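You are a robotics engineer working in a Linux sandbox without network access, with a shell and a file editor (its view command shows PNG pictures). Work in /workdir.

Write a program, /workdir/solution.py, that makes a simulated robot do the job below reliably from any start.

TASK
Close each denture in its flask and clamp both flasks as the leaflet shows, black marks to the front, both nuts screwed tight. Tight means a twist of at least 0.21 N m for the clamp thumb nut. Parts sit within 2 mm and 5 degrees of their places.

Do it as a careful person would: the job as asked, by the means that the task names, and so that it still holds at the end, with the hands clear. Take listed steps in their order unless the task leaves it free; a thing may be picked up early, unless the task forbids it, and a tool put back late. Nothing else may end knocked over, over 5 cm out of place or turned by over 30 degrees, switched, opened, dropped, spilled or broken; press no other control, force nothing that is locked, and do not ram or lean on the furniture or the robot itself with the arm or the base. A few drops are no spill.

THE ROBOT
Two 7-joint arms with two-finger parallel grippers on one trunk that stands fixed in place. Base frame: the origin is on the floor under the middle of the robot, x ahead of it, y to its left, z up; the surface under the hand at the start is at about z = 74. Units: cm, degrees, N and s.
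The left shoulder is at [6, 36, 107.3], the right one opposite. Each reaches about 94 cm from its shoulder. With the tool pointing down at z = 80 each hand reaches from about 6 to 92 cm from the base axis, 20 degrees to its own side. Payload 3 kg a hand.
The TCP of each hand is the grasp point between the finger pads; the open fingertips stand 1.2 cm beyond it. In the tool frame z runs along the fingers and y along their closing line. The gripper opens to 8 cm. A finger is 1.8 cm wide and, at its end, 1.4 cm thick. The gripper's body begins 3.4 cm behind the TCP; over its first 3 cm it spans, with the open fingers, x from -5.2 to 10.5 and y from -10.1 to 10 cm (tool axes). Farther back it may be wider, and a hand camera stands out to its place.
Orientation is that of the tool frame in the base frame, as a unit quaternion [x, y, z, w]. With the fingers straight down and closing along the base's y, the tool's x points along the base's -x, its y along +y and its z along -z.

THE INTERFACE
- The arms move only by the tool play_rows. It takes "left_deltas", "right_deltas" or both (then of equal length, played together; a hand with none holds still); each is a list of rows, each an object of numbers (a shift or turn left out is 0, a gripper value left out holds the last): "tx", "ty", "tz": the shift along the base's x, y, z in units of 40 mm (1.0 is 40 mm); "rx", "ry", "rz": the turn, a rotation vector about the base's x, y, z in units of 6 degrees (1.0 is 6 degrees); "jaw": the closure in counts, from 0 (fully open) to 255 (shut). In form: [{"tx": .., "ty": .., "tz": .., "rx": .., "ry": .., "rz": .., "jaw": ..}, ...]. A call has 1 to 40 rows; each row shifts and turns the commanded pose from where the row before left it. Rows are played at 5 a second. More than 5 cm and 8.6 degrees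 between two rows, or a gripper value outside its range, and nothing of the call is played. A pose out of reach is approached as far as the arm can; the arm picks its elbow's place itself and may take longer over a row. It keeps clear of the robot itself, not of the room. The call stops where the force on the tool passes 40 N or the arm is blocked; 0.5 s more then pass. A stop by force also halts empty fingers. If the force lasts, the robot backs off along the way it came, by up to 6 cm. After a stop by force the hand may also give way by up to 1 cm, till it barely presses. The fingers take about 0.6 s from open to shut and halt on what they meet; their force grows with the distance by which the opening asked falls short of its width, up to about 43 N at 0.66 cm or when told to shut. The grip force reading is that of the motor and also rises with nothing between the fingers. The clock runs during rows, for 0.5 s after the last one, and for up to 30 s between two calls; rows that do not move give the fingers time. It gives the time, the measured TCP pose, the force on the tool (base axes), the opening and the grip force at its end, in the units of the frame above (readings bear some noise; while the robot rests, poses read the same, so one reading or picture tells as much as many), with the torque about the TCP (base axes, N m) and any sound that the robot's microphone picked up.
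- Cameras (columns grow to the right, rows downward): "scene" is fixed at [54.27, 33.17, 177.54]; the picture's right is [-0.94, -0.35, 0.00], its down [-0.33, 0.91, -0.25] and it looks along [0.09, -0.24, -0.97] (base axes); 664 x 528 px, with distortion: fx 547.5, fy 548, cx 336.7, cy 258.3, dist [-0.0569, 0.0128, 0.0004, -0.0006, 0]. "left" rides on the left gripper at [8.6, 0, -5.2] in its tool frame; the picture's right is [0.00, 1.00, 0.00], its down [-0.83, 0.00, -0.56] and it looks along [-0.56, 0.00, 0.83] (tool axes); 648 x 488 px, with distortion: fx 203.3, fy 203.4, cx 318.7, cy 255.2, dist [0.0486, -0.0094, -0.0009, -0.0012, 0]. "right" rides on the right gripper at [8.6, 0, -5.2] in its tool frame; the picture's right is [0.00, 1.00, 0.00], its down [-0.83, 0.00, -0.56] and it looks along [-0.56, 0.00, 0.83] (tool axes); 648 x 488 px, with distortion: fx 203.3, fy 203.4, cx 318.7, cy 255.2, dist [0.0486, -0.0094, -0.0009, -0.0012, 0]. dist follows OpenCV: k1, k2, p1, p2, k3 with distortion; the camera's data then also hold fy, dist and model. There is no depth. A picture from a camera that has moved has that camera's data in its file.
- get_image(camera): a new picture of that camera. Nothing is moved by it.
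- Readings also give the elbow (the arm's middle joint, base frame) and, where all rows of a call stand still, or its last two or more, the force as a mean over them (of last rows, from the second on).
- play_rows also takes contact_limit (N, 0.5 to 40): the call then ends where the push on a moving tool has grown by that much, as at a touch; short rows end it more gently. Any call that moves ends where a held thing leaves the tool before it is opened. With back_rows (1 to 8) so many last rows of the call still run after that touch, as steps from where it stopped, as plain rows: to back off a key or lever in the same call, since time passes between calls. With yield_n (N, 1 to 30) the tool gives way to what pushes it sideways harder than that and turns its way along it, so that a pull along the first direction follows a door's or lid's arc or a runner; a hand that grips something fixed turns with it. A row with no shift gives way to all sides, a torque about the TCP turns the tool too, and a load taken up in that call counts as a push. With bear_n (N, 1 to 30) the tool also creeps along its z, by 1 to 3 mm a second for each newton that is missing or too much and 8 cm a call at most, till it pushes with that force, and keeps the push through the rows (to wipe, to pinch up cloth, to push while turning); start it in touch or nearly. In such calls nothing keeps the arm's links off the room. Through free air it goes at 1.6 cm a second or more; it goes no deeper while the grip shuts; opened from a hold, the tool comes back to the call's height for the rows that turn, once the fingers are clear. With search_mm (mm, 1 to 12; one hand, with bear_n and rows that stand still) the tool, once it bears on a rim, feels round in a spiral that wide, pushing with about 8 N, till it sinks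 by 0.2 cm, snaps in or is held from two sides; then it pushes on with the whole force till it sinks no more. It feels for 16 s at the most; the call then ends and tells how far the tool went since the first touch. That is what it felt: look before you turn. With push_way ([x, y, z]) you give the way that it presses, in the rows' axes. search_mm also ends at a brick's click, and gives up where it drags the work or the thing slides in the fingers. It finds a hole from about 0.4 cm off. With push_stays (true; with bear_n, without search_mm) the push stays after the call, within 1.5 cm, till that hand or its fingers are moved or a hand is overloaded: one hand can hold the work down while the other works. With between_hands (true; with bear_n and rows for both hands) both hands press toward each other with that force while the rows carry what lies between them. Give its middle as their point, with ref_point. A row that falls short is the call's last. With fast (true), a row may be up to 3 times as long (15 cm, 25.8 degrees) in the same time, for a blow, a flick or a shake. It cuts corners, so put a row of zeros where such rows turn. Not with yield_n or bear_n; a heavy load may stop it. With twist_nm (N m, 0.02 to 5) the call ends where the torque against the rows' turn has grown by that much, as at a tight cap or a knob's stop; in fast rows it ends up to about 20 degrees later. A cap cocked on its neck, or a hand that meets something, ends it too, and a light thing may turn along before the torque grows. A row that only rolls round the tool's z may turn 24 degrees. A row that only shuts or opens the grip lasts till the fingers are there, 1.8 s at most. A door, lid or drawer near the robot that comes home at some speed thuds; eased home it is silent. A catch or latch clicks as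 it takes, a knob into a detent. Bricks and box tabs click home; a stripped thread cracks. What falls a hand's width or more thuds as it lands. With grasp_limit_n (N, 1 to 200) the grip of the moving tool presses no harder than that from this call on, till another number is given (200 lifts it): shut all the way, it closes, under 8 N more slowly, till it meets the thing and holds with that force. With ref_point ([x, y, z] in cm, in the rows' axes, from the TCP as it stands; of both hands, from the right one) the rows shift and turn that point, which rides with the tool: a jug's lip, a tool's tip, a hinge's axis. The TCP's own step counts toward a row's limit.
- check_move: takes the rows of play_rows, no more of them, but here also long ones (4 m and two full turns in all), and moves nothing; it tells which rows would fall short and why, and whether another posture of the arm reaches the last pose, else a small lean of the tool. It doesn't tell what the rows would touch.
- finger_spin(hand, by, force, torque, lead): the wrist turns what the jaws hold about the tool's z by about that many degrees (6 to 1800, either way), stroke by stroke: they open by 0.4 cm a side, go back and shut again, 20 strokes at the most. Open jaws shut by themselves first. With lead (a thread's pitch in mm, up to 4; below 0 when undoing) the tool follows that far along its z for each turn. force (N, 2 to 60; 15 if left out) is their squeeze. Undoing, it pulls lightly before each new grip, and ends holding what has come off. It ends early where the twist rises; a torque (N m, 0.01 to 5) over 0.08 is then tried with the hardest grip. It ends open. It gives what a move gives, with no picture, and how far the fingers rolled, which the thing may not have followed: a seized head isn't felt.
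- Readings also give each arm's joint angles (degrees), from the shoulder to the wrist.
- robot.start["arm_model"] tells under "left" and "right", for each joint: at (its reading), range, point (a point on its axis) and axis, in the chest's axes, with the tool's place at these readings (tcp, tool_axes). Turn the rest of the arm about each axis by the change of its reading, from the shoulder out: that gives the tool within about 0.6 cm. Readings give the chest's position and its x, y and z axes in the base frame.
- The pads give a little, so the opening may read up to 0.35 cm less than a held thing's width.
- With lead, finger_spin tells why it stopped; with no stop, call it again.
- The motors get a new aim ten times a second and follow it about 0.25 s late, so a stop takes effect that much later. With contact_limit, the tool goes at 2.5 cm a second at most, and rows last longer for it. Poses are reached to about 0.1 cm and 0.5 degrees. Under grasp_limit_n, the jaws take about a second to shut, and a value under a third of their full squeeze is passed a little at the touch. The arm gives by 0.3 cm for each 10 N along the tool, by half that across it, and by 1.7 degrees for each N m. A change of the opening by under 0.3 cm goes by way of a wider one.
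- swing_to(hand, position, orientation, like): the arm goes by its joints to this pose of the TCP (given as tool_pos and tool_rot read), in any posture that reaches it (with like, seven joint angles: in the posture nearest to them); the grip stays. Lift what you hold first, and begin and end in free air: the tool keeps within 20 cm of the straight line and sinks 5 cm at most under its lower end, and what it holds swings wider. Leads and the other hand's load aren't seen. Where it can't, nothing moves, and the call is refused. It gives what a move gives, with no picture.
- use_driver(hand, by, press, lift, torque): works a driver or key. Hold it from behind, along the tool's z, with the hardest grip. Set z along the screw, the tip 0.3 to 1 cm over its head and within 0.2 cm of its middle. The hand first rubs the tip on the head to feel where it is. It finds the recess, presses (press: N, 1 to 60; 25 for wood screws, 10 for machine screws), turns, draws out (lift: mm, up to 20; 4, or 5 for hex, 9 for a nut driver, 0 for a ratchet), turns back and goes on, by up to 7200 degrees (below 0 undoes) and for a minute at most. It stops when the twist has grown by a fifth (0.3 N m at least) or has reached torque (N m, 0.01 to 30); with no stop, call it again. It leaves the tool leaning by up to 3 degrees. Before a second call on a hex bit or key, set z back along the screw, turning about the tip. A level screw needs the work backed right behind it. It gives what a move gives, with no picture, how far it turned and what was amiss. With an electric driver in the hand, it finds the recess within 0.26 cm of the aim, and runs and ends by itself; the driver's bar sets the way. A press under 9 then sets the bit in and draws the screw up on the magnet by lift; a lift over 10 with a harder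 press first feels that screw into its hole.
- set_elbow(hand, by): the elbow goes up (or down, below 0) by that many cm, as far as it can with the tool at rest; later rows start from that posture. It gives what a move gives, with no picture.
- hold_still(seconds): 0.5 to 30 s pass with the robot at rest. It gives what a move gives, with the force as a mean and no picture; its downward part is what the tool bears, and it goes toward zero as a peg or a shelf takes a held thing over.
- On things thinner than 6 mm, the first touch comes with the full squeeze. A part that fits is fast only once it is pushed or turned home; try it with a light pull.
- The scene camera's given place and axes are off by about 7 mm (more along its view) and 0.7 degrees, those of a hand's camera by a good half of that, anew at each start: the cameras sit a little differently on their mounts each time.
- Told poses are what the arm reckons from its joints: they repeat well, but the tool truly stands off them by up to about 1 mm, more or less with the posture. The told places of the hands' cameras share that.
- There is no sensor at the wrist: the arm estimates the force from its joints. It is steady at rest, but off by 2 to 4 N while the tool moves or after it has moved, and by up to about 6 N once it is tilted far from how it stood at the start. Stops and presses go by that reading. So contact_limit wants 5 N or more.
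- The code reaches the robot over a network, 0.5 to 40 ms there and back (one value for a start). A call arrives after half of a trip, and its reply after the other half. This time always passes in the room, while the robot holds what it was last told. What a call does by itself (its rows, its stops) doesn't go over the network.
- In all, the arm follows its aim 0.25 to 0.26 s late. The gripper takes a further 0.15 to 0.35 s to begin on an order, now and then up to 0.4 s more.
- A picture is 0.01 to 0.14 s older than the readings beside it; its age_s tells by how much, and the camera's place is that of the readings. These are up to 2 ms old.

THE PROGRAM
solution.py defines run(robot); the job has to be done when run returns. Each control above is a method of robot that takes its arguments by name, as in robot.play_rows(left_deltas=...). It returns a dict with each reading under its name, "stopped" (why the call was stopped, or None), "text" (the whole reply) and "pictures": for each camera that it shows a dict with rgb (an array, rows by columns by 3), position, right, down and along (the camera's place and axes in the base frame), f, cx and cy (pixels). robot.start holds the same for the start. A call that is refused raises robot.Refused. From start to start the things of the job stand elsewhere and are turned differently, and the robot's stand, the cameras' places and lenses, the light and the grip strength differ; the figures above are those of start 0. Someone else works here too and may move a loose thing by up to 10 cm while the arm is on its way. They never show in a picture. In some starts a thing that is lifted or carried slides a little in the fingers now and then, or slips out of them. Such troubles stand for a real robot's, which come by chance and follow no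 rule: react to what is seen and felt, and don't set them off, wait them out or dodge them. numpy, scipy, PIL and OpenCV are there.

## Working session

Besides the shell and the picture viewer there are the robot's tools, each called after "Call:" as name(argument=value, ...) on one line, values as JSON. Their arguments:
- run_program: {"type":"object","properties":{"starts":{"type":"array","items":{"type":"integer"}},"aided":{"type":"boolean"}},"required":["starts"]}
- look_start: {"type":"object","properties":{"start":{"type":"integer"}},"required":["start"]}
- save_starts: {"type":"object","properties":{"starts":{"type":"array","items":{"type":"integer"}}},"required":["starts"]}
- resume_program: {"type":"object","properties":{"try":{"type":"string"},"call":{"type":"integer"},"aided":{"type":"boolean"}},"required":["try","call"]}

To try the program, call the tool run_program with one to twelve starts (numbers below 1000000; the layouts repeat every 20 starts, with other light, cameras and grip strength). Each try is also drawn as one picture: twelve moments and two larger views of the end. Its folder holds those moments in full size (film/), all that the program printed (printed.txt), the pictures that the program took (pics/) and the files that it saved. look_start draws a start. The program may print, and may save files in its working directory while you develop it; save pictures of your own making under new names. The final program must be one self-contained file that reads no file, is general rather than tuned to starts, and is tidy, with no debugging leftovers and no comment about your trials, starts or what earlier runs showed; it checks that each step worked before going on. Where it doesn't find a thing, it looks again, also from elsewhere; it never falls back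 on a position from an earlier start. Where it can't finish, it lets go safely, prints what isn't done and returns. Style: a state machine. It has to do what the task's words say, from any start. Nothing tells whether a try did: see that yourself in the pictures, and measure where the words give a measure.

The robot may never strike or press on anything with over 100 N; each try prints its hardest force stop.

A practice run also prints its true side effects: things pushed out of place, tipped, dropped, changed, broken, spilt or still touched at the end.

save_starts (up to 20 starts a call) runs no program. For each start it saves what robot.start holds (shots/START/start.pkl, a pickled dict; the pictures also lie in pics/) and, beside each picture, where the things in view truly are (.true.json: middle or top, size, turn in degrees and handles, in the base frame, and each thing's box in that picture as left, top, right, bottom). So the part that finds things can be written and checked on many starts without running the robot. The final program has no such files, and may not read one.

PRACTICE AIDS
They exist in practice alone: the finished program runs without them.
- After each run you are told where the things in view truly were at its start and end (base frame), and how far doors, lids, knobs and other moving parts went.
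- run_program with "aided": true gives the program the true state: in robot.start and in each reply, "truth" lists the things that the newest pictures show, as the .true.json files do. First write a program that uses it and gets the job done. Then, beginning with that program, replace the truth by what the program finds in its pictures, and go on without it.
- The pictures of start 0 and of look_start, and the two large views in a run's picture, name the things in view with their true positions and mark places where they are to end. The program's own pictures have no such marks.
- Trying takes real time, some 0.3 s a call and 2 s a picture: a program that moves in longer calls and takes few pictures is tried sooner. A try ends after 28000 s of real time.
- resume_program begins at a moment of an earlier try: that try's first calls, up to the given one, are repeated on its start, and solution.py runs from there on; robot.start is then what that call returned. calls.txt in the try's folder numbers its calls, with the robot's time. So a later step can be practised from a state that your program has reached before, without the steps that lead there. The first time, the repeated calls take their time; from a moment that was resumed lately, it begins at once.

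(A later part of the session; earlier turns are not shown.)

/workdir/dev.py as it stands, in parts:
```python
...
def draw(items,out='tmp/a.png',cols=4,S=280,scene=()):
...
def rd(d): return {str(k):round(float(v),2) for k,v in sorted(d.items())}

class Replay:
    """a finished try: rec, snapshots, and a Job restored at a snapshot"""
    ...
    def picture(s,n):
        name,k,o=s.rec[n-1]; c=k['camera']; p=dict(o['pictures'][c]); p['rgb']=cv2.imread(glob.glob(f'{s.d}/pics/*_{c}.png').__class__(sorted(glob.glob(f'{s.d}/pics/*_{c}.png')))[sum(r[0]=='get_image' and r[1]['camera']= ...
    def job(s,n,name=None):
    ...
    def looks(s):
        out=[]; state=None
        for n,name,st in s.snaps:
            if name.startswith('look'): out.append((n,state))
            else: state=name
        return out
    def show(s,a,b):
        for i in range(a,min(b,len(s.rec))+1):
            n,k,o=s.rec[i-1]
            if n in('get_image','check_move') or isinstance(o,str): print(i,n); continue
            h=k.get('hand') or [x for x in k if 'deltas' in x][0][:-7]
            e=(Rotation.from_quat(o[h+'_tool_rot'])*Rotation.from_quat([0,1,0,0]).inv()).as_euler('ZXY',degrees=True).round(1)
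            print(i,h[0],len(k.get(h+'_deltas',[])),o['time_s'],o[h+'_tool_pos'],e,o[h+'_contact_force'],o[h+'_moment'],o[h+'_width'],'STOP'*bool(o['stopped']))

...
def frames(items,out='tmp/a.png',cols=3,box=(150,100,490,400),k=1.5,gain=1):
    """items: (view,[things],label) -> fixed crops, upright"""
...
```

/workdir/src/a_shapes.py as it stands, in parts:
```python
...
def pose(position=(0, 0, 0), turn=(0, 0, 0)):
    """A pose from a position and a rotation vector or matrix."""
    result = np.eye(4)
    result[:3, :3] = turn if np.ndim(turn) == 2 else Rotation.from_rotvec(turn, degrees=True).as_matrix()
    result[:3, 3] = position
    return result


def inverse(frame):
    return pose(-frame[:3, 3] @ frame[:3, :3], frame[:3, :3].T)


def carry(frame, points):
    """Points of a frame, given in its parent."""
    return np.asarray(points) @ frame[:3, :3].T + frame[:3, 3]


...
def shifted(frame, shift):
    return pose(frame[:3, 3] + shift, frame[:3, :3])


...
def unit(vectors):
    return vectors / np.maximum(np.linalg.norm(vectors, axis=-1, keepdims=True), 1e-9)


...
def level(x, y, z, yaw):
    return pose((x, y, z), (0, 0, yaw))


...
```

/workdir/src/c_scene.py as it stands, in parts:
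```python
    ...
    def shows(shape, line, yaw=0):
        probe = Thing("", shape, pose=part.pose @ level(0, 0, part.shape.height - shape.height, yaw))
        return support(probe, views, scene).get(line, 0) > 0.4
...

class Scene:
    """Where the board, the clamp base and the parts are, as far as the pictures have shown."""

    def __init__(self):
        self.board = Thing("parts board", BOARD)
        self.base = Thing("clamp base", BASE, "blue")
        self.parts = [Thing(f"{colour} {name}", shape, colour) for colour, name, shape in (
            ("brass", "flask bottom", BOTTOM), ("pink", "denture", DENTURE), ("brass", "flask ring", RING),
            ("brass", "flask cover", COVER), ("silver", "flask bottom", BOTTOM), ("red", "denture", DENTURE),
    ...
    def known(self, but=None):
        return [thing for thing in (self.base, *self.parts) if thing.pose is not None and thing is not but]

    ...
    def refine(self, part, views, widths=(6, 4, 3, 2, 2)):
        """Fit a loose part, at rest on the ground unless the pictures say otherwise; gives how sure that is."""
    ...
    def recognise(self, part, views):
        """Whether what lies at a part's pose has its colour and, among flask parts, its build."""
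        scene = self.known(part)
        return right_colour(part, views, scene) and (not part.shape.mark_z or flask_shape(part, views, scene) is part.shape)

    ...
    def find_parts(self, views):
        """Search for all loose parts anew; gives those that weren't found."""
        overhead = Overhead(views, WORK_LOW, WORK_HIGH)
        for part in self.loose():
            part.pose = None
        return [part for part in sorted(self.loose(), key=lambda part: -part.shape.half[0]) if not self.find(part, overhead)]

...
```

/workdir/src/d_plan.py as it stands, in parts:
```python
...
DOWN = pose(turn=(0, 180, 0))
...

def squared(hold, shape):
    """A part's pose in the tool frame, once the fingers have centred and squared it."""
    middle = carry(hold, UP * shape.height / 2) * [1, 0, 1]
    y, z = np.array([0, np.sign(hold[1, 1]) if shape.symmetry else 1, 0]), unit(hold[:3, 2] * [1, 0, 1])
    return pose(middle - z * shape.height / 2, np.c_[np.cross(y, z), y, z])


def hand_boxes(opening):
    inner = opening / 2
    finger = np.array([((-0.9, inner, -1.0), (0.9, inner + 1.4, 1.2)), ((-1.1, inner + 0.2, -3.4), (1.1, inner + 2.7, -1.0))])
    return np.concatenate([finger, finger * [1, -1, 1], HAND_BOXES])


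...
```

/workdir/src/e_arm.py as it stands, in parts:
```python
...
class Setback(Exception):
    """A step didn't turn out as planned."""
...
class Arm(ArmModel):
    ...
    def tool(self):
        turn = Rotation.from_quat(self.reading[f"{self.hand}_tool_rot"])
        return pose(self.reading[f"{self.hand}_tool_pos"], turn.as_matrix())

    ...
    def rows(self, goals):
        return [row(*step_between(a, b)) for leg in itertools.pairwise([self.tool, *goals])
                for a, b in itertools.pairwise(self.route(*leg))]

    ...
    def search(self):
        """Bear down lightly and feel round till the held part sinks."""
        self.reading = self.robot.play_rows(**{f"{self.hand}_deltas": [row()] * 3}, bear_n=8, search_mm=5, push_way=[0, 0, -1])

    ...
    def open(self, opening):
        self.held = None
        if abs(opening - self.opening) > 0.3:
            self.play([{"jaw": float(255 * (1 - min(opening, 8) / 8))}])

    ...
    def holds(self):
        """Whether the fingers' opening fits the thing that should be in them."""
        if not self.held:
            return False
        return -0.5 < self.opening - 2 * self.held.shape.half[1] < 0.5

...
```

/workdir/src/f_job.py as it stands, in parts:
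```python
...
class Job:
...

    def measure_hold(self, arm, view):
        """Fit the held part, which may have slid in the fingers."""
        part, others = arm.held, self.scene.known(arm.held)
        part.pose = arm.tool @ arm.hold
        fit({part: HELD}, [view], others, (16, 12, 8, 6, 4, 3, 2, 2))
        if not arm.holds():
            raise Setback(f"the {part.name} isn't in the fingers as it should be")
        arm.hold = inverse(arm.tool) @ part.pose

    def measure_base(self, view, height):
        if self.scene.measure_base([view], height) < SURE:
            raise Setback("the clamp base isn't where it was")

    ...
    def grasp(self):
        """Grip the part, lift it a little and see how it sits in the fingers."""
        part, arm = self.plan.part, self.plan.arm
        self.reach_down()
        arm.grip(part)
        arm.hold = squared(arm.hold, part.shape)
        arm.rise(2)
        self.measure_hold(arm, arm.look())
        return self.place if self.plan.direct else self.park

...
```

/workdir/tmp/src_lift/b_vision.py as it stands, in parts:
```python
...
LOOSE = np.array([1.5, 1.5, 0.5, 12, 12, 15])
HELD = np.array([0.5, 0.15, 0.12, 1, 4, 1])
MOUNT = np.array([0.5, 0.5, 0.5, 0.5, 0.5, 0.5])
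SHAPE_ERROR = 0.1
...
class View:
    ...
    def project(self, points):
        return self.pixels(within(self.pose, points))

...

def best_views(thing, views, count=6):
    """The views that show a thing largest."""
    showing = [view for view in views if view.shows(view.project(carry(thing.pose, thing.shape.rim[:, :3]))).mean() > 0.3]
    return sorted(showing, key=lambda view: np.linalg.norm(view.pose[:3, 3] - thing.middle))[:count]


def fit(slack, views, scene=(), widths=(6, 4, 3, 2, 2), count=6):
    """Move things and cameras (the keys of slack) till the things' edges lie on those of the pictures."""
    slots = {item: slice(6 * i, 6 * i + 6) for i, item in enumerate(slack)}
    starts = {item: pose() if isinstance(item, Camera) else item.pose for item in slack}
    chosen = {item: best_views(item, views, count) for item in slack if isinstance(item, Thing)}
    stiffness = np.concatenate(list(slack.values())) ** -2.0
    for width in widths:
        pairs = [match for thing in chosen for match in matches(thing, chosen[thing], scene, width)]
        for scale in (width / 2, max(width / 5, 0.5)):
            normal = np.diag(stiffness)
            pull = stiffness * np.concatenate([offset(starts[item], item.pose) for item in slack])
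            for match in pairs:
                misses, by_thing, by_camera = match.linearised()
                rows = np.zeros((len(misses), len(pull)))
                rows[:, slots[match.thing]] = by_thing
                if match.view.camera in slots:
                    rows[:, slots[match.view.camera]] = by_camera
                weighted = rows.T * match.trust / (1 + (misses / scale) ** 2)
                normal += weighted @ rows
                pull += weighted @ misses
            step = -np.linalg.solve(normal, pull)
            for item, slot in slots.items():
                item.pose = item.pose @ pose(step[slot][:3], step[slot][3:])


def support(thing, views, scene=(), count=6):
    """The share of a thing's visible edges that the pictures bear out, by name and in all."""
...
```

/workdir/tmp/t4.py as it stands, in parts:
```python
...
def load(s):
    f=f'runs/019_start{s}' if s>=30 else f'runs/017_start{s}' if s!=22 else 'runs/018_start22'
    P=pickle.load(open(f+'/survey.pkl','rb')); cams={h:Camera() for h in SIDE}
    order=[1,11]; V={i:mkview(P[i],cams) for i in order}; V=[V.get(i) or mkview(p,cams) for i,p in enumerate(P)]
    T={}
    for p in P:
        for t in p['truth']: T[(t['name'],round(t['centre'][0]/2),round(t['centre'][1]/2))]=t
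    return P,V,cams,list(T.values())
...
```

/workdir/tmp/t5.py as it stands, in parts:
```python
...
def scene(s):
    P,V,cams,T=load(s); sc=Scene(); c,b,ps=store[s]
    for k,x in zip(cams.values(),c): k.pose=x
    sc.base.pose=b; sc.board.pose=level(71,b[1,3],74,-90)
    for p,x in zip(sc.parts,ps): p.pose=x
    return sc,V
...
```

```bash
cd /workdir && ./lg 030_start13 | tail -22; ./ev '030_start[0137]' 130
```

```text
 364 lower touch=True above=1.52 
 365 play_rows ['the left tool went since the first touch: [-0.04, 0.26, -0.54]']
 365 SEARCH stopped in row 3 (left hand): it sank and bears again, or is held from two sides; the commanded pose is now the measured one
 370 hold [-0.36 -0.07 2.26] pitch 1.4 w5.77 s0.62 ERR [-0.06 0.04 0.1 ] yaw 0.4 tilt 7.0/6
 373 hold [-0.51 -0.03 2.38] pitch 0.7 w5.77 s0.74 ERR [ 0. -0.06 -0.05] yaw 0.5 tilt 7.0/7
 380 lower touch=True above=1.15 
 381 play_rows ['the left tool went since the first touch: [-0.27, -0.27, -0.04]']
 381 SEARCH None
 386 hold [-0.42 -0.03 2.68] pitch 1.1 w5.77 s0.70 ERR [-0.03 -0.02 -0.02] yaw 0.0 tilt 3.8/3
 388 SETBACK the left arm stopped: stopped in row 11 (left hand): the held thing left the tool; the commanded pose is now the measured one
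 388 recover cpu49
 389 survey cpu49
 392 MOVED silver bottom [[63.0, 20.3, 78.0], [66.6, 8.5, 84.6]] -> [63.4, 9.8, 76.1]
 432 survey cpu58
 476 survey cpu67
 520 survey cpu77
 554 SETBACK the right arm didn't get there
 554 recover cpu78
 554 survey cpu78
 588 SETBACK the right arm didn't get there
 588 finish cpu78
 589 end cpu78
== runs/030_start0
 46 CHOOSE brass cover [84.2 8.5 75.3] c66 left PULL[-2.7 4.6] yrp[120. -0. 50.] [-3.2 0.7 2.6] o0.0 [] f8.8 
 65 CHOOSE brass cover [84. 9.6 74.9] c52 left PULL[-2.3 2.3] yrp[-135. 2. -2.] [5.8 2.7 2.3] o8.0 [] f0.0 
 140  went: [-0.11, 0.11, -0.25]']
 140 SEARCH it sank and bears again
 145 CHECK pink denture [-0.1 -0.07 0.11 0.43 1.01 2.51] s0.53 ERR [-0.11 0.1 0.11] yaw 1.5 tilt 1.1/0
 276  went: [-0.3, -0.03, -0.27]']
 276 SEARCH None
 305  went: [-0.16, -0.12, -0.39]']
 305 SEARCH the force on the tool passed its limit at 40 N (the readings are from after the stop)
 602 end cpu55
== runs/030_start1
 57 hold [-0.09 -0.01 1.53] pitch 8.0 w2.99 s0.34 ERR [0.4 0.12 0.02] yaw 0.0 tilt 4.0/0
 65 CHOOSE silver cover [88. -5.9 75. ] c64 right PULL[-5.1 -1.4] yrp[-165. -2. 36.] [-3.5 -0.9 2.6] o0.0 [] f7.2 
 268  went: [-0.14, -0.49, -0.27]']
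 268 SEARCH it sank and bears again
 273 CHECK red denture [ 0.43 -0.17 0.06 1.45 -1.79 0.72] s0.59 ERR [-0.05 -0.22 0.06] yaw -0.0 tilt 2.3/0
 300  went: [-0.25, -0.16, -0.61]']
 300 SEARCH it sank and bears again
 319 hold [ 0.18 -0.01 1.56] pitch 11.8 w3.08 s0.45 ERR [0.14 0.12 0.04] yaw 0.0 tilt 0.5/0
 379  went: [-0.12, -0.06, -0.52]']
 379 SEARCH it sank and bears again
 649 end cpu54
== runs/030_start3
 67 CHOOSE clamp base [73.9 3.5 75.6] c24 left PULL[ -0. -10.4] yrp[-90. 0. -11.] [-9.6 -2.7 2. ] o4.0 [] f9.2 -> slide_base
 91 SETBACK the blue press bar isn't in the fingers as it should be
 137 CHOOSE blue press bar [86.2 12.8 75.2] c75 left PULL[-3.1 1.1] yrp[161. 3. 35.] [ 5.6 -3.1 1.8] o0.0 [] f0.0 
 152 CHOOSE clamp base [74. -5.7 75.6] c27 right PULL[-0.3 13.5] yrp[ 91. 0. -11.] [ 9.6 -2.7 2. ] o4.0 [] f9.2 -> slide_base
 191 CHOOSE clamp base [73.8 6.2 75.6] c18 left PULL[-0. -4.2] yrp[-90. 0. -11.] [-9.6 2.7 2. ] o4.0 [] f9.2 -> slide_base
 283 CHECK pink denture [-0.09 -0.03 0.06 1.04 2.07 1.56] s0.56 ERR [-0.11 0.29 0.06] yaw 1.4 tilt 2.3/0
 364 hold [-2.73 0. 1.73] pitch 0.2 w5.8 s0.00 ERR [ 0.05 -0.05 -0.03] yaw 0.4 tilt 0.2/0
 418  went: [-0.12, 0.07, -0.13]']
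 418 SEARCH None
 423 CHECK red denture [-0.04 -0.19 0.15 1.01 -1.69 0.19] s0.53 ERR [-0.08 -0.09 0.15] yaw 0.2 tilt 2.0/0
 438 hold [-1.6 0. 1.83] pitch 0.3 w5.78 s0.00 ERR [-0.03 -0.03 -0.02] yaw 0.5 tilt 0.2/0
 442 hold [-1.6 0. 1.83] pitch 0.3 w5.78 s0.00 ERR [ 0.05 -0.08 0.01] yaw 0.0 tilt 0.2/0
 601 SETBACK the right arm stopped: the force on the tool passed its limit at 40 N (the readings are from after the stop)
 686 hold [0.15 0.01 1.51] pitch 12.1 w2.99 s0.41 ERR [0.17 0.12 0. ] yaw 0.0 tilt 0.1/0
 812 end cpu82
== runs/030_start7
 57 hold [-2.84 -0. 1.71] pitch 0.1 w5.8 s0.00 ERR [-0.02 0. -0.04] yaw -0.1 tilt 0.3/0
 58 SETBACK the right arm stopped: the held thing left the tool
 63 MOVED silver bottom [[71.6, -10.6, 76.1], [71.5, -10.7, 78.1]] -> [69.8, -10.9, 76.1]
 116 hold [-1.59 0. 1.7 ] pitch 0.1 w5.8 s0.00 ERR [-0.03 -0.03 -0.04] yaw 0.2 tilt 0.2/0
 125 CHOOSE clamp base [73.9 3.4 75.6] c24 left PULL[ -0. -10.4] yrp[-90. 0. -11.] [-9.6 -2.7 2. ] o4.0 [] f9.2 -> slide_base
 140 CHOOSE silver cover [86. 7.7 75.2] c51 left PULL[-3.3 0. ] yrp[-90. 3. 0.] [-5.8 -2.8 1.5] o8.0 [] f18.1 
 174 CHOOSE clamp base [74. -5.8 75.6] c24 right PULL[-0.2 10.7] yrp[ 91. 0. -11.] [ 9.6 -2.7 2. ] o4.0 [] f9.2 -> slide_base
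 247 CHECK pink denture [-0.07 -0.07 0.09 0.21 1.09 1.38] s0.58 ERR [-0.15 0.13 0.09] yaw 1.6 tilt 1.1/0
 328  went: [-0.19, -0.19, -0.06]']
 328 SEARCH None
 396  went: [-0.12, -0.31, 0.02]']
 396 SEARCH it sank and bears again
 442  went: [-0.06, -0.11, -0.62]']
 442 SEARCH it sank and bears again
 637 hold [0.14 0.03 1.48] pitch 12.0 w3.11 s0.49 ERR [0.01 0.04 0.04] yaw 0.0 tilt 0.2/0
 740 end cpu107
```

```bash
cd /workdir && ./lg 030_start13 | sed -n '/^ *3[0-9][0-9] /p' | head -12; cat runs/030_start13/printed.txt | head; cat > tmp/a.py <<'E'
from dev import *
R=Replay('030_start13')
L=[n for n,s in R.looks() if s=='survey' and 389<n<=432]; print(L)
js=[R.job(n,'look') for n in L]; j=js[0]; views=[x.view for x in js]
sc=j.scene; p=sc.parts[4]
t=[t for t in views[0].picture['truth'] if t['name']==p.name][0]; print(t)
p.pose=level(*t['centre'][:2],74.8,t['yaw'])
print(sc.refine(p,views),sc.recognise(p,views),rd(support(p,views,sc.known(p))))
draw([(p,v) for v in best_views(p,views,4)])
print([m.name for m in sc.find_parts(views)])
for q in sc.known(): print(q.name,q.middle)
E
./py tmp/a.py
```

```text
 338 CHOOSE silver bottom [63.1 20.2 75.8] c14 left yrp[90. -0. -0.] [-0.4 0. 1.7] o7.4 [] direct f15.3 
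 353 hold [-0.47 0.01 1.79] pitch 0.2 w5.77 s0.74 ERR [ 0.05 -0. -0.04] yaw 0.7 tilt 0.2/0
 357 hold [-0.31 -0.13 1.93] pitch 0.3 w5.77 s0.37 ERR [-0.15 0.14 0.42] yaw 0.3 tilt 7.1/7
 364 lower touch=True above=1.52 
 365 play_rows ['the left tool went since the first touch: [-0.04, 0.26, -0.54]']
 365 SEARCH stopped in row 3 (left hand): it sank and bears again, or is held from two sides; the commanded pose is now the measured one
 370 hold [-0.36 -0.07 2.26] pitch 1.4 w5.77 s0.62 ERR [-0.06 0.04 0.1 ] yaw 0.4 tilt 7.0/6
 373 hold [-0.51 -0.03 2.38] pitch 0.7 w5.77 s0.74 ERR [ 0. -0.06 -0.05] yaw 0.5 tilt 7.0/7
 380 lower touch=True above=1.15 
 381 play_rows ['the left tool went since the first touch: [-0.27, -0.27, -0.04]']
 381 SEARCH None
 386 hold [-0.42 -0.03 2.68] pitch 1.1 w5.77 s0.70 ERR [-0.03 -0.02 -0.02] yaw 0.0 tilt 3.8/3
Setback: the left arm stopped: stopped in row 2 (left hand): the held thing left the tool; the commanded pose is now the measured one
Setback: the left arm stopped: stopped in row 11 (left hand): the held thing left the tool; the commanded pose is now the measured one
Not found: silver flask bottom
Not found: silver flask bottom
Not found: silver flask bottom
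Setback: the right arm didn't get there
Setback: the right arm didn't get there
Not done: not in the clamp are silver flask bottom, red denture, silver flask ring, silver flask cover, blue press bar, yellow spring, yellow spring, black nut, black nut
Not done: the nuts aren't both tight.
[392, 395, 398, 401, 404, 407, 410, 414, 417, 420, 423, 426, 429, 432]
{'name': 'silver flask bottom', 'centre': [63.4, 9.8, 76.1], 'size': [9.0, 5.8, 2.6], 'yaw': -92.0, 'tilt': 168, 'foot_top_z': [74.2, 78.0]}
0.0 False {'all': 0.41, 'cavity': 0.0, 'foot': 0.45, 'inner': 0.04, 'rim': 0.98}
['silver flask bottom']
clamp base [74.03  8.48 75.6 ]
brass flask bottom [74.02  8.43 77.42]
pink denture [73.96  8.54 78.84]
brass flask ring [73.96  8.46 79.54]
brass flask cover [73.96  8.42 81.14]
red denture [ 73.58 -18.97  75.59]
silver flask ring [ 57.56 -22.37  75.83]
silver flask cover [73.53 -7.99 75.26]
blue press bar [54.51  6.79 75.01]
yellow spring [66.16  0.75 75.89]
yellow spring [94.29 33.47 74.95]
black nut [ 82.07 -13.47  75.6 ]
black nut [80.75 -4.66 75.6 ]
```

```bash
cd /workdir && cat > tmp/slips.py <<'E'
import glob,pickle,numpy as np,sys
np.set_printoptions(precision=1,suppress=True)
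for f in sorted(glob.glob('runs/'+(sys.argv[1] if len(sys.argv)>1 else '*')+'/rec.pkl')):
    rec=pickle.load(open(f,'rb'))
    if isinstance(rec,tuple): rec=rec[0]
    g=None; n=0; T=0; out=[]
    for i,(name,k,o) in enumerate(rec):
        if name!='play_rows' or isinstance(o,str): continue
        h=[x for x in k if 'deltas' in x][0][:-7]; rows=k[h+'_deltas']
        if 'grasp_limit_n' in k: g=(o['time_s'],np.array(o[h+'_tool_pos']),o[h+'_width'],o[h+'_grip_force']); n+=1
        elif 'jaw' in rows[0] and g: T+=o['time_s']-g[0]; g=None
        if o['stopped'] and 'left the tool' in o['stopped'] and g:
            out.append(f"call {i+1} grasp#{n} w{g[2]} gf{g[3]} dt={o['time_s']-g[0]:.1f} moved {np.array(o[h+'_tool_pos'])-g[1]} {o['stopped'][11:17]}/{len(rows)}"); g=None
    print(f[5:-8],n,f'{T:.0f}s',' | '.join(out))
E
./py tmp/slips.py
```

```text
020_start18 0 0s 
020_start2 0 0s 
021_start2 2 29s 
022_start2 5 69s 
023_start2 8 86s call 171 grasp#6 w1.73 gf0.0 dt=0.0 moved [0. 0. 0.] row 1 /1 | call 230 grasp#7 w2.75 gf0.1 dt=0.9 moved [-0.1 -0.   0.2] row 2 /2
024_start2 13 284s 
025_start2 9 101s 
026_start0 0 0s 
026_start2 7 221s 
028_start0 5 79s 
028_start2 17 339s 
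028_start3 1 0s call 60 grasp#1 w0.76 gf21.1 dt=8.9 moved [-25.9  42.7  14.1] row 1 /31
028_start4 2 29s 
030_start0 16 388s 
030_start1 19 310s 
030_start13 10 117s call 292 grasp#9 w5.77 gf37.9 dt=1.9 moved [-0.  -0.1  2. ] row 2 /2 | call 388 grasp#10 w5.77 gf37.8 dt=65.9 moved [  7.9 -10.7  10. ] row 11/15
030_start14 16 362s 
030_start3 21 495s 
030_start4 1 6s 
030_start7 21 435s call 58 grasp#1 w5.8 gf23.6 dt=4.1 moved [-7.4 -2.8 10.6] row 6 /6
030_start8 2 15s 
```

```bash
cd /workdir && ./py tmp/held.py; cat >> tmp/a.py <<'E'
print([t for v in views[:8:7] for t in v.picture['truth'] if 'spring' in t['name']])
E
./py tmp/a.py | tail -1; ./lg 030_start13 | sed -n '/^ *2[6-9][0-9] /p'
```

```text
028_2:472 grasp yellow spring [-0.09 -0.11  0.11] tilt 0 4 w 1.63 gf 18.3
028_2:475 place yellow spring [-0.08 -0.07  0.14] tilt 4 0 w 1.63 gf 18.3
030_1:338 grasp silver flask cover [ 0.23 -0.01 -0.03] tilt 0 4 w 5.78 gf 27.6
030_13:193 place brass flask ring [-0.   -0.05  0.65] tilt 7 7 w 5.77 gf 38.1
030_13:221 grasp brass flask cover [-0.03  0.04 -0.03] tilt 0 4 w 5.77 gf 37.3
030_13:269 grasp silver flask bottom [-0.02 -0.02  0.01] tilt 0 9 w 5.85 gf 38.0
030_13:357 place silver flask bottom [-0.03 -0.04  0.66] tilt 7 7 w 5.77 gf 37.5
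030_13:386 place silver flask bottom [0.01 0.02 0.96] tilt 3 4 w 5.77 gf 37.1
030_14:354 grasp silver flask bottom [-0.17  0.06  0.02] tilt 0 9 w 5.92 gf 32.0
030_3:91 grasp blue press bar [ 0.13 -1.81  1.63] tilt 10 4 w 0.0 gf 16.2
030_3:498 grasp blue press bar [ 0.09 -0.01  0.38] tilt 7 0 w 4.79 gf 20.2
[{'name': 'yellow clamp spring', 'centre': [66.1, 0.8, 75.9], 'size': [1.8, 1.8, 2.2], 'yaw': 110.0, 'tilt': 0, 'foot_top_z': [74.8, 77.0]}, {'name': 'yellow clamp spring', 'centre': [94.3, 33.5, 75.1], 'size': [1.8, 1.8, 2.2], 'yaw': -7.0, 'tilt': 0, 'foot_top_z': [74.0, 76.2]}, {'name': 'yellow clamp spring', 'centre': [66.1, 0.8, 75.9], 'size': [1.8, 1.8, 2.2], 'yaw': 110.0, 'tilt': 0, 'foot_top_z': [74.8, 77.0]}, {'name': 'yellow clamp spring', 'centre': [94.3, 33.5, 75.1], 'size': [1.8, 1.8, 2.2], 'yaw': -7.0, 'tilt': 0, 'foot_top_z': [74.0, 76.2]}]
 269 hold [-0.91 -0.21 2.66] pitch 13.2 w5.85 s0.42 ERR [-0.14 0.17 -0.07] yaw 0.9 tilt 8.3/0
 269 park cpu39
 272 lower touch=True above=1.49 
 277 CHOOSE silver bottom [63.1 20. 75.7] c14 left yrp[90. 0. 0.] [-0.4 0. 1.7] o7.4 [] direct f15.4 
 292 SETBACK the left arm stopped: stopped in row 2 (left hand): the held thing left the tool; the commanded pose is now the measured one
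 292 recover cpu39
 293 survey cpu39
```

View /workdir/tmp/a.png

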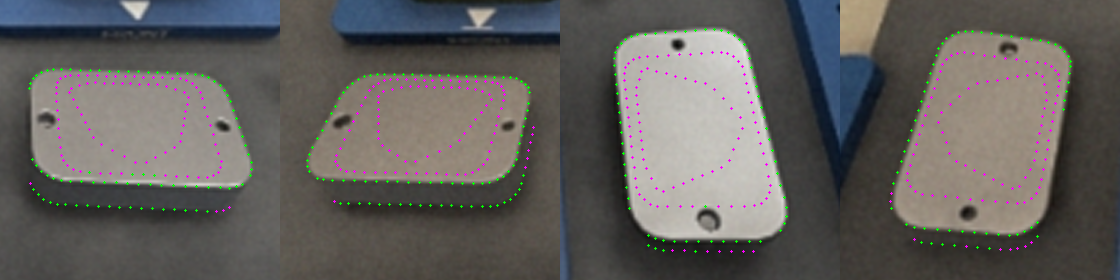

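```bash
cd /workdir
cat > tmp/a.py <<'E'
from tmp.ed import ed
ed('b', ('def best_views','def fit('), '''def best_views(thing, views, count=6):
    """The views that show a thing largest."""
    def rank(view):
        share = view.shows(view.project(carry(thing.pose, thing.shape.rim[:, :3]))).mean()
        return share < 0.3, np.linalg.norm(view.pose[:3, 3] - thing.middle)
    return sorted(views, key=rank)[:count]


''',
'HELD = np.array([0.5, 0.15, 0.12, 1, 4, 1])\n','HELD = np.array([0.4, 0.15, 0.1, 1, 4, 1])\nSLID = np.array([0.1, 0.15, 0.3, 1, 4, 1])\n')
ed('c','    def measure_base(', '''    def measure_hold(self, part, tool, hold, view):
        """A held part's pose in the tool frame; the fingers may have squared it, and it may have slid down in them."""
        others, down = self.known(part), tool[:3, :3] @ unit(-tool[2, :3] * [1, 0, 1])
        square, unsquared = tool @ squared(hold, part.shape), tool @ hold
        guesses = [(square, HELD, 0), (unsquared, HELD, 0.02)]
        guesses += [(shifted(square, slide * down), SLID, 0.08) for slide in (0.35, 0.7, 1.05)]
        tries = [(0.4, square)]
        for part.pose, slack, doubt in guesses:
            fit({part: slack}, [view], others, (10, 6, 4, 3, 2, 2))
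            tries.append((support(part, [view], others)["all"] - doubt, part.pose))
        part.pose = max(tries, key=lambda item: item[0])[1]
        return inverse(tool) @ part.pose

    def measure_base(''')
s=open('src/d_plan.py').read(); i=s.index('def squared('); j=s.index('def hand_boxes'); sq=s[i:j]
ed('d',sq,'')
ed('c','class Scene:',sq+'class Scene:')
ed('f',('    def measure_hold(','    def measure_base('),'''    def measure_hold(self, arm, view):
        if not arm.holds():
            raise Setback(f"the {arm.held.name} isn't in the fingers as it should be")
        arm.hold = self.scene.measure_hold(arm.held, arm.tool, arm.hold, view)

''','        arm.hold = squared(arm.hold, part.shape)\n','')
E
./py tmp/a.py; ./py tmp/acc.py 0 '028_start[02]' '030_*' | tail -9;  ./py tmp/acc.py 1 '028_start[02]' '030_*'
```

```text
030_13:357 silver flask bottom [ 0.16 -0.16  0.42  0.14 -0.02  0.29 -0.16] 0.37
rel: toward-cam, lateral, z | part, base toward-cam | yaw | world x
bottom   18 [-0.03 -0.01 -0.05 -0.06 -0.02  0.23 -0.01] [0.06 0.05 0.12 0.06 0.04 0.27 0.06]
denture  14 [ 0.1   0.01 -0.02  0.07 -0.04  0.02  0.01] [0.06 0.04 0.04 0.08 0.07 0.46 0.05]
ring     16 [ 0.01  0.01  0.03  0.02 -0.02  0.19 -0.01] [0.12 0.05 0.12 0.13 0.05 0.46 0.05]
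cover    14 [-0.04  0.04 -0.01 -0.05 -0.02  0.14 -0.03] [0.1  0.06 0.08 0.11 0.05 0.55 0.06]
bar      9 [ 0.06 -0.01  0.09  0.05 -0.05  0.83 -0.01] [0.03 0.08 0.04 0.05 0.06 0.58 0.08]
spring   10 [-0.04  0.02  0.01  0.02  0.05  0.   -0.03] [0.07 0.05 0.04 0.08 0.05 0.   0.06]
nut      10 [-0.02  0.01 -0.01 -0.02  0.04  0.    0.03] [0.06 0.03 0.03 0.07 0.08 0.   0.03]
028_2:269 brass flask cover [ 0.3   0.03 -0.14  0.34  0.03 -1.19  0.02] 0.64
030_0:134 pink denture [ 0.25  0.01  0.1   0.15 -0.1  -0.63  0.01] 0.79
rel: toward-cam, lateral, z | part, base toward-cam | yaw | world x
bottom   18 [-0.06 -0.01 -0.07 -0.08 -0.02  0.2  -0.  ] [0.03 0.04 0.04 0.04 0.04 0.27 0.04]
denture  14 [ 0.11  0.02 -0.01  0.08 -0.04  0.01  0.01] [0.06 0.04 0.04 0.08 0.07 0.49 0.04]
ring     16 [-0.01  0.02  0.01 -0.02 -0.02  0.13 -0.01] [0.04 0.03 0.04 0.07 0.05 0.36 0.03]
cover    14 [-0.04  0.03 -0.02 -0.06 -0.02  0.13 -0.02] [0.1  0.05 0.05 0.12 0.05 0.44 0.05]
bar      9 [ 0.06 -0.01  0.09  0.05 -0.05  0.85 -0.01] [0.03 0.08 0.04 0.05 0.06 0.58 0.08]
spring   10 [-0.02  0.02  0.02  0.02  0.05  0.   -0.03] [0.07 0.05 0.04 0.09 0.05 0.   0.06]
nut      10 [-0.01  0.01 -0.01 -0.02  0.04  0.    0.03] [0.05 0.04 0.03 0.07 0.08 0.   0.03]
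```

```bash
cd /workdir && cat > tmp/a.py <<'E'
from tmp.held import *
items=[]
for d,n in (('028_start2',269),('030_start0',134),('030_start14',543),('030_start7',392),('030_start1',262),('030_start3',502)):
    R=Replay(d); n=min((k for k,s in R.looks() if s=='place'),key=lambda k:abs(k-n)); j=R.job(n,'look'); j.measure_hold(j.arm,j.view); p=j.plan.part
    print(d,n,p.name,mid(p)-tr(p,j.view)['centre'],rd(support(p,[j.view],j.scene.known(p))))
    items.append((j.view,[p],n))
frames(items,box=(210,170,430,400),k=2.2)
E
./py tmp/a.py
```

```text
028_start2 269 brass flask cover [-0.1   0.31 -0.16] {'all': 0.65, 'foot': 0.02, 'rim': 0.84}
030_start0 134 pink denture [-0.02  0.14  0.09] {'all': 0.79, 'gum': 0.65, 'rim': 0.94}
030_start14 543 blue press bar [-0.07  0.07  0.11] {'all': 0.85, 'foot': 0.92, 'holes': 0.73, 'rim': 0.99}
030_start7 390 red denture [-0.09 -0.14  0.  ] {'all': 0.96, 'gum': 0.93, 'rim': 0.98}
030_start1 261 red denture [ 0.12 -0.2  -0.04] {'all': 0.93, 'gum': 0.91, 'rim': 0.96}
030_start3 521 blue press bar [-0.11  0.09  0.02] {'all': 0.79, 'foot': 0.76, 'holes': 0.66, 'rim': 0.96}
```

View /workdir/tmp/a.png

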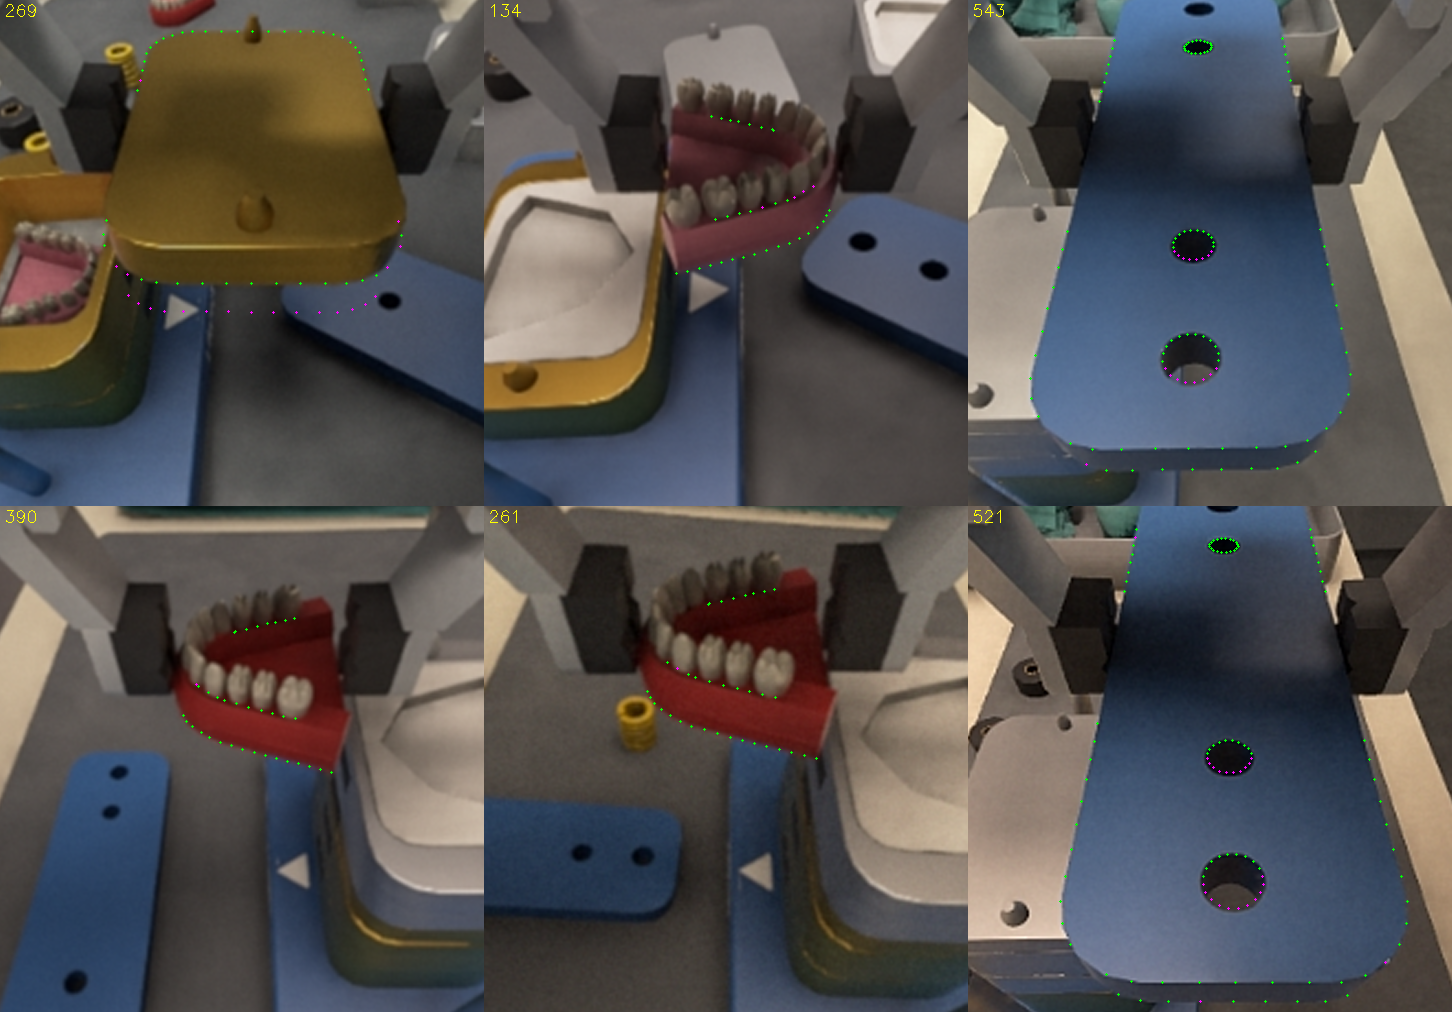

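```bash
cd /workdir && cat > tmp/seat.py <<'E'
import glob,re,sys,numpy as np
from collections import defaultdict
D=defaultdict(list);C=defaultdict(list)
for g in sys.argv[1:]:
  for f in sorted(glob.glob(f'runs/{g}/log.txt')):
    L=open(f).read().split('\n'); name=None
    for i,l in enumerate(L):
        m=re.search(r'CHOOSE .*?(\w+) \[',l)
        if m: name=m[1]; direct='direct' in l
        if 'park' in l or 'finish' in l: direct=False
        m=re.search(r'lower touch=(\w+) above=(\S+)',l)
        if m and name and direct and ('base s' in L[i-1]): D[name].append(f'{float(m[2])-.6:.2f}'.replace('0.','.')+('s'+re.search(r'(\S+)\]\'',L[i+1])[1] if 'first touch' in L[i+1] else ''))
        m=re.search(r'CHECK .*?(\w+) \[(.*?)\] s(\S+)',l)
        if m: C[m[1]].append([float(x) for x in m[2].split()]+[float(m[3])])
np.set_printoptions(precision=2,suppress=True,linewidth=200)
for k,v in D.items(): print(k,' '.join(v))
for k,v in C.items(): print(k.ljust(8),np.median(v,0),np.abs(v).max(0)[:6],np.min(v,0)[6])
E
./py tmp/seat.py '030_*' 028_start2; cat > tmp/a.py <<'E'
from dev import *
R=Replay('030_start3'); R.show(596,602); R=Replay('030_start0'); R.show(302,307)
E
./py tmp/a.py; ./lg 030_start3 | sed -n '/^ *5[89][0-9] /p;/^ *60[0-9] /p'
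```

```text
bottom .02 .32s-0.27 .05 -.02 .02 .92s-0.54 .55s-0.04 .03 .10 .04 .06 .02 .08 .07 -.01
denture .39s-0.25 .35s-0.39 .10 .33s-0.27 .10 .12 .07 .08 .32s-0.13 .03 .27s0.02 .08 .28s0.0
ring .10 .08 .10 .74s-0.61 .15 .15 .16 .11 .11 .13 .72s-0.62 .19 .12
cover .03 .12 .12 .49s-0.52 .05 .09 .13 .07 .19 .71s-0.06 .23 .24 .26s-0.36 .07
bar .16 .17 .32s-0.02 .31s0.0 .30s0.0 .16 .17 .22
spring .07 .09 .07 .16 .14 .08 .09 .04 .13 2.54s-0.81
nut .00 .03 .02 .02 .00 .01 .02 .05 -.46 -.45
bottom   [ 0.05 -0.01  0.07  0.36  0.14 -0.03  0.92] [0.09 0.15 0.12 0.67 0.48 0.45] 0.84
denture  [-0.07 -0.08  0.06  0.36  0.87  1.33  0.59] [0.43 0.24 0.15 1.45 2.07 2.89] 0.53
ring     [ 0.   -0.06  0.08  0.14  0.18 -0.07  0.8 ] [0.17 0.17 0.16 0.4  0.64 0.28] 0.7
cover    [ 0.04 -0.02  0.06  0.35  0.12  0.01  0.76] [0.17 0.1  0.12 0.64 0.37 0.45] 0.66
bar      [ 0.01  0.04  0.19 -0.03 -0.12 -0.61  0.86] [0.04 0.04 0.24 0.16 0.3  0.86] 0.86
spring   [ 0.03 -0.03  0.12  1.1   0.36 -0.01  0.82] [0.09 0.14 0.26 3.02 4.12 0.27] 0.67
nut      [-0.04  0.04 -0.12  0.17  0.17  0.03  0.94] [0.19 0.12 0.18 0.55 0.75 0.17] 0.89
596 r 1 867.2 [82.06, -18.62, 80.54] [70.6  0.3 -0.2] [-2.6, -0.4, 0.7] [0.1, -0.25, -0.26] 4.7 
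597 r 3 868.4 [82.07, -18.62, 80.54] [70.6  0.3 -0.2] [-2.7, -0.4, 0.7] [0.13, -0.22, -0.28] 4.7 
598 get_image
599 r 1 869.2 [81.7, -18.38, 78.7] [70.7 -0.4  0.2] [-1.1, -0.7, 2.3] [0.2, -0.07, -0.06] 4.7 
600 r 9 871.5 [81.64, -18.39, 76.16] [70.7 -0.2  0.1] [-1.6, -0.5, 3.6] [0.08, 0.04, -0.12] 4.72 
601 r 1 872.5 [81.63, -18.4, 76.17] [70.7 -0.2  0.1] [-2.3, -2.2, 2.0] [0.21, -0.13, -0.17] 2.94 STOP
602 r 16 877.0 [48.07, -39.86, 103.92] [0.1 0.  0.1] [-1.9, -1.4, 1.2] [0.17, -0.17, -0.21] 3.1 
302 r 1 426.1 [74.01, 3.51, 86.9] [89.8  0.1 -0.2] [1.2, -0.5, -1.1] [0.17, 0.3, 0.09] 3.87 
303 r 1 426.8 [73.91, 3.58, 86.93] [90.3  0.1 -0.2] [0.6, -0.1, -0.7] [0.21, 0.2, -0.04] 3.87 
304 r 17 430.1 [73.95, 3.61, 85.34] [90.3  0.1 -0.2] [-0.7, -0.6, 0.4] [0.12, 0.09, 0.22] 3.87 STOP
305 r 3 431.9 [73.78, 3.47, 84.92] [90.3  0.1 -0.2] [0.6, 1.5, 1.9] [0.13, 0.21, 0.22] 3.87 STOP
306 r 1 432.8 [73.77, 3.48, 84.92] [90.3  0.1 -0.2] [0.3, 0.7, 1.0] [0.16, 0.2, 0.34] 5.06 
307 r 2 433.7 [73.83, 3.49, 87.72] [90.3  0.1 -0.2] [0.3, 0.0, -0.1] [0.14, 0.17, -0.04] 5.06 
 580 hold [-0.01 0. 1.98] pitch 0.2 w1.72 s0.80 ERR [-0.13 -0.02 -0.01] yaw 0.0 tilt 0.1/0
 583 hold [-0.01 -0.03 2. ] pitch 0.1 w1.72 s0.76 ERR [-0.07 0.01 0.04] yaw 0.0 tilt 0.6/1
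 587 lower touch=True above=0.68 
 591 CHECK yellow spring [ 0.03 -0.03 0.12 -0.08 -2.27 -0.03] s0.73 ERR [-0.15 0.14 0.02] yaw 0.0 tilt 2.3/0
 593 CHOOSE black nut [ 82. -18.6 75.6] c4 right yrp[71. 0. -0.] [0. 0. 1.4] o4.7 [] direct f0.0 
 601 SETBACK the right arm stopped: stopped in row 1 (right hand): the force on the tool passed its limit at 40 N (the readings are from after the stop); the commanded po
 601 recover cpu61
 601 survey cpu61
```

```bash
cd /workdir && ls runs/030_start3; grep -E "^ *59[0-9]" runs/030_start3/log.txt | cut -c1-200; tail -3 runs/030_start3/calls.txt; cat tmp/cal.py | head -40
```

```text
calls.txt
film
film.png
log.txt
pics
printed.txt
rec.pkl
solution.py
 591   base s0.89 ERR [-0.07  0.03  0.05] yaw 0.6 tilt 0.0/0 true [73.3, 3.4, 83.0]
 591   CHECK yellow spring [ 0.03 -0.03  0.12 -0.08 -2.27 -0.03] s0.73 ERR [-0.15  0.14  0.02] yaw 0.0 tilt 2.3/0 true [73.4, 9.5, 89.0]
 593 CHOOSE black nut [ 82.  -18.6  75.6] c4 right  yrp[71.  0. -0.] [0.  0.  1.4] o4.7 [] direct f0.0 -> approach
 598   seen ERR [-0.03  0.04 -0.  ] yaw 0.0 tilt 0.0/0 true [81.7, -18.4, 75.6]
810 1538.8 s finger_spin
811 1540.0 s play_rows
812 1543.1 s play_rows
from tmp.t5 import *
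from collections import defaultdict
R=defaultdict(list); E=defaultdict(list)
def collect(p,V,known,count=6):
    nm=p.name.split()[-1]
    for m in matches(p,best_views(p,V,count),known,2.5):
        mis,J,_=m.linearised()
        named=p.shape.edges(within(p.pose,m.view.pose[:3,3])); rows=np.vstack(list(named.values()))
        for pt,n,e,j,w in zip(m.points,m.names,mis,J,m.weights):
            t=rows[np.argmin(np.linalg.norm(rows[:,:3]-pt,axis=1)),3:]
            if abs(t[2])>.5: out=unit(np.array([.34*np.sign(pt[0]),.94,0])) if n=='ends' else unit((pt-[np.sign(pt[0])*POST_X*(n=='posts'),0,0])*[1,1,0])
            else: out=np.cross(t,UP)
            key=str(n)
            if nm=='denture' and n=='rim': key+=str(np.digitize(abs(pt[0]),[.55,1.1,1.58,2,2.3]))
            if n=='gum': key+='far' if (within(p.pose,m.view.pose[:3,3])-pt)@out<0 else 'near'
            if n in('rim','tips','bore','insert') and nm in('spring','nut','base'): key+='far' if (within(p.pose,m.view.pose[:3,3])-pt)@out<0 else 'near'
            R[nm,key].append((j[:3]@out,j[2],e,w))
def report():
  for k,v in sorted(R.items()):
    v=np.array(v); w=v[:,3].copy(); x=np.zeros(2)
    for _ in range(8):
        ww=w/(1+((v[:,:2]@x+v[:,2])/.6)**2); A=v[:,:2].T*ww; x=-np.linalg.solve(A@v[:,:2]+np.eye(2)*100,A@v[:,2])
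    print(k,len(v),f'out {x[0]:+.3f} z {x[1]:+.3f} w {w.mean():.2f} mad {np.median(abs(v[:,:2]@x+v[:,2])[w>.5]):.2f}')
if __name__=='__main__':
  for s in [22,*range(30,40)]:
    P,_,_,T=load(s); sc,V=scene(s); ok=[]
    for p in sc.parts:
        t=min([t for t in T if t['name']==tname(p)],key=lambda t:np.linalg.norm(t['centre']-p.middle))
        if not t['tilt']: p.pose=level(*t['centre'][:2],t['foot_top_z'][0],t['yaw']); ok.append((p,p.pose))
    fit({sc.base:FLAT,**{p:FLAT for p,_ in ok},**{v.camera:MOUNT for v in V}},V,sc.known(),(4,3,2,2),10)
    for p,tp in ok: collect(p,V,sc.known()); E[p.name.split()[-1]].append(offset(tp,p.pose))
    collect(sc.base,V,sc.known(),20)
  report()
  for k,v in E.items(): print(k,np.mean(v,0),np.std(v,0))
```

```bash
cd /workdir && ls runs/030_start3/film; ./py -c "
import cv2; im=cv2.imread('runs/030_start3/film.png'); print(im.shape); cv2.imwrite('tmp/a.png',im[-560:])"
```

```text
00_0s.png
01_40s.png
02_103s.png
03_150s.png
04_236s.png
05_338s.png
06_516s.png
07_713s.png
08_880s.png
09_1047s.png
10_1330s.png
11_1543s.png
(1000, 1280, 3)
```

View /workdir/tmp/a.png

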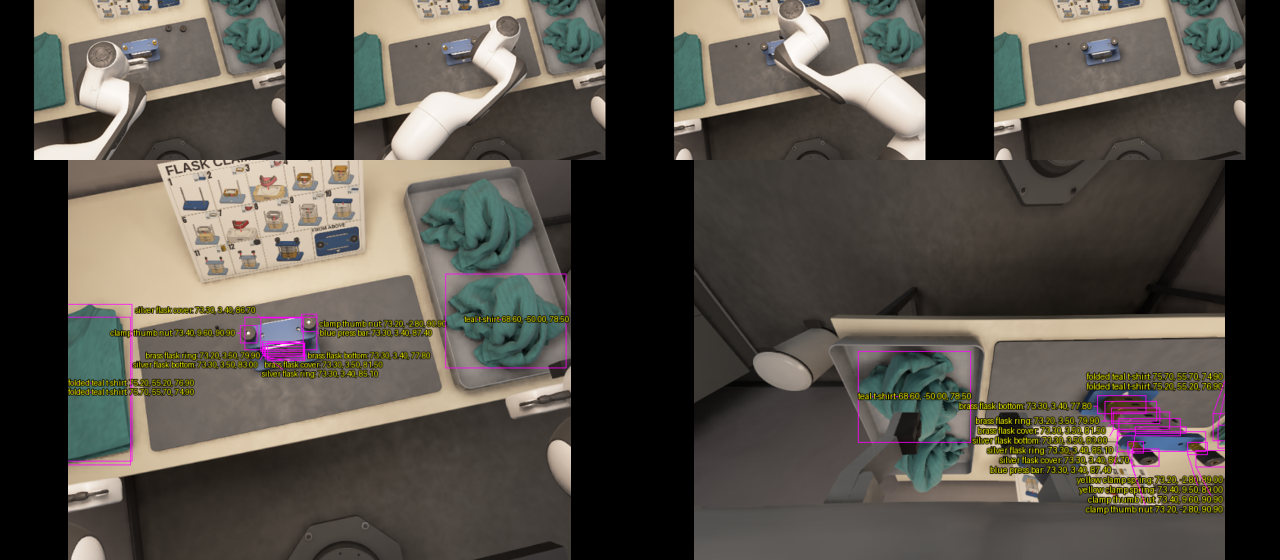

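```bash
cd /workdir && cat > tmp/stack.py <<'E'
import glob,pickle,numpy as np,sys
np.set_printoptions(precision=1,suppress=True)
for f in sorted(glob.glob('runs/'+sys.argv[1]+'/rec.pkl')):
    rec,_=pickle.load(open(f,'rb')); last=None; out=[]
    for i,(name,k,o) in enumerate(rec):
        if 'search_mm' in k: out.append(f'S{i+1}')
        if name!='get_image': continue
        T={t['name']:t for t in o.get('truth') or []}
        if 'flask clamp base' in T and 'brass flask bottom' in T:
            b,p=T['flask clamp base'],T['brass flask bottom']; d=np.subtract(p['centre'],b['centre'])
            if abs(p['centre'][2]-77.8)<.15 and np.abs(d[:2]).max()<1:
                s=f"({d[0]*10:.0f},{d[1]*10:.0f},{p['yaw']-b['yaw']:.0f})"
                if s!=last: out.append(f'{i+1}{s}')
                last=s
    print(f[5:-8],' '.join(out))
E
./py tmp/stack.py '030*'; ./py tmp/stack.py '028_start2'
```

```text
030_start0 113(0,0,0) S140 S276 281(0,-1,0) S305
030_start1 136(0,0,0) S268 S300 S379
030_start13 142(-1,0,0) S365 370(0,0,0) S381 386(-1,0,0)
030_start14 235(0,0,0) S548 553(0,0,-1) S559 564(0,0,0) S571
030_start3 256(0,0,0) S418 536(0,0,1) 669(0,0,0) 721(0,0,1)
030_start4 
030_start7 216(0,-1,0) 247(0,-1,-1) S328 374(0,-1,0) 386(0,-1,-1) S396 401(0,-1,0) S442
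030_start8 
028_start2 117(-1,0,0) S280 285(0,0,1) S336 341(-1,1,0) S486 564(0,1,0)
```

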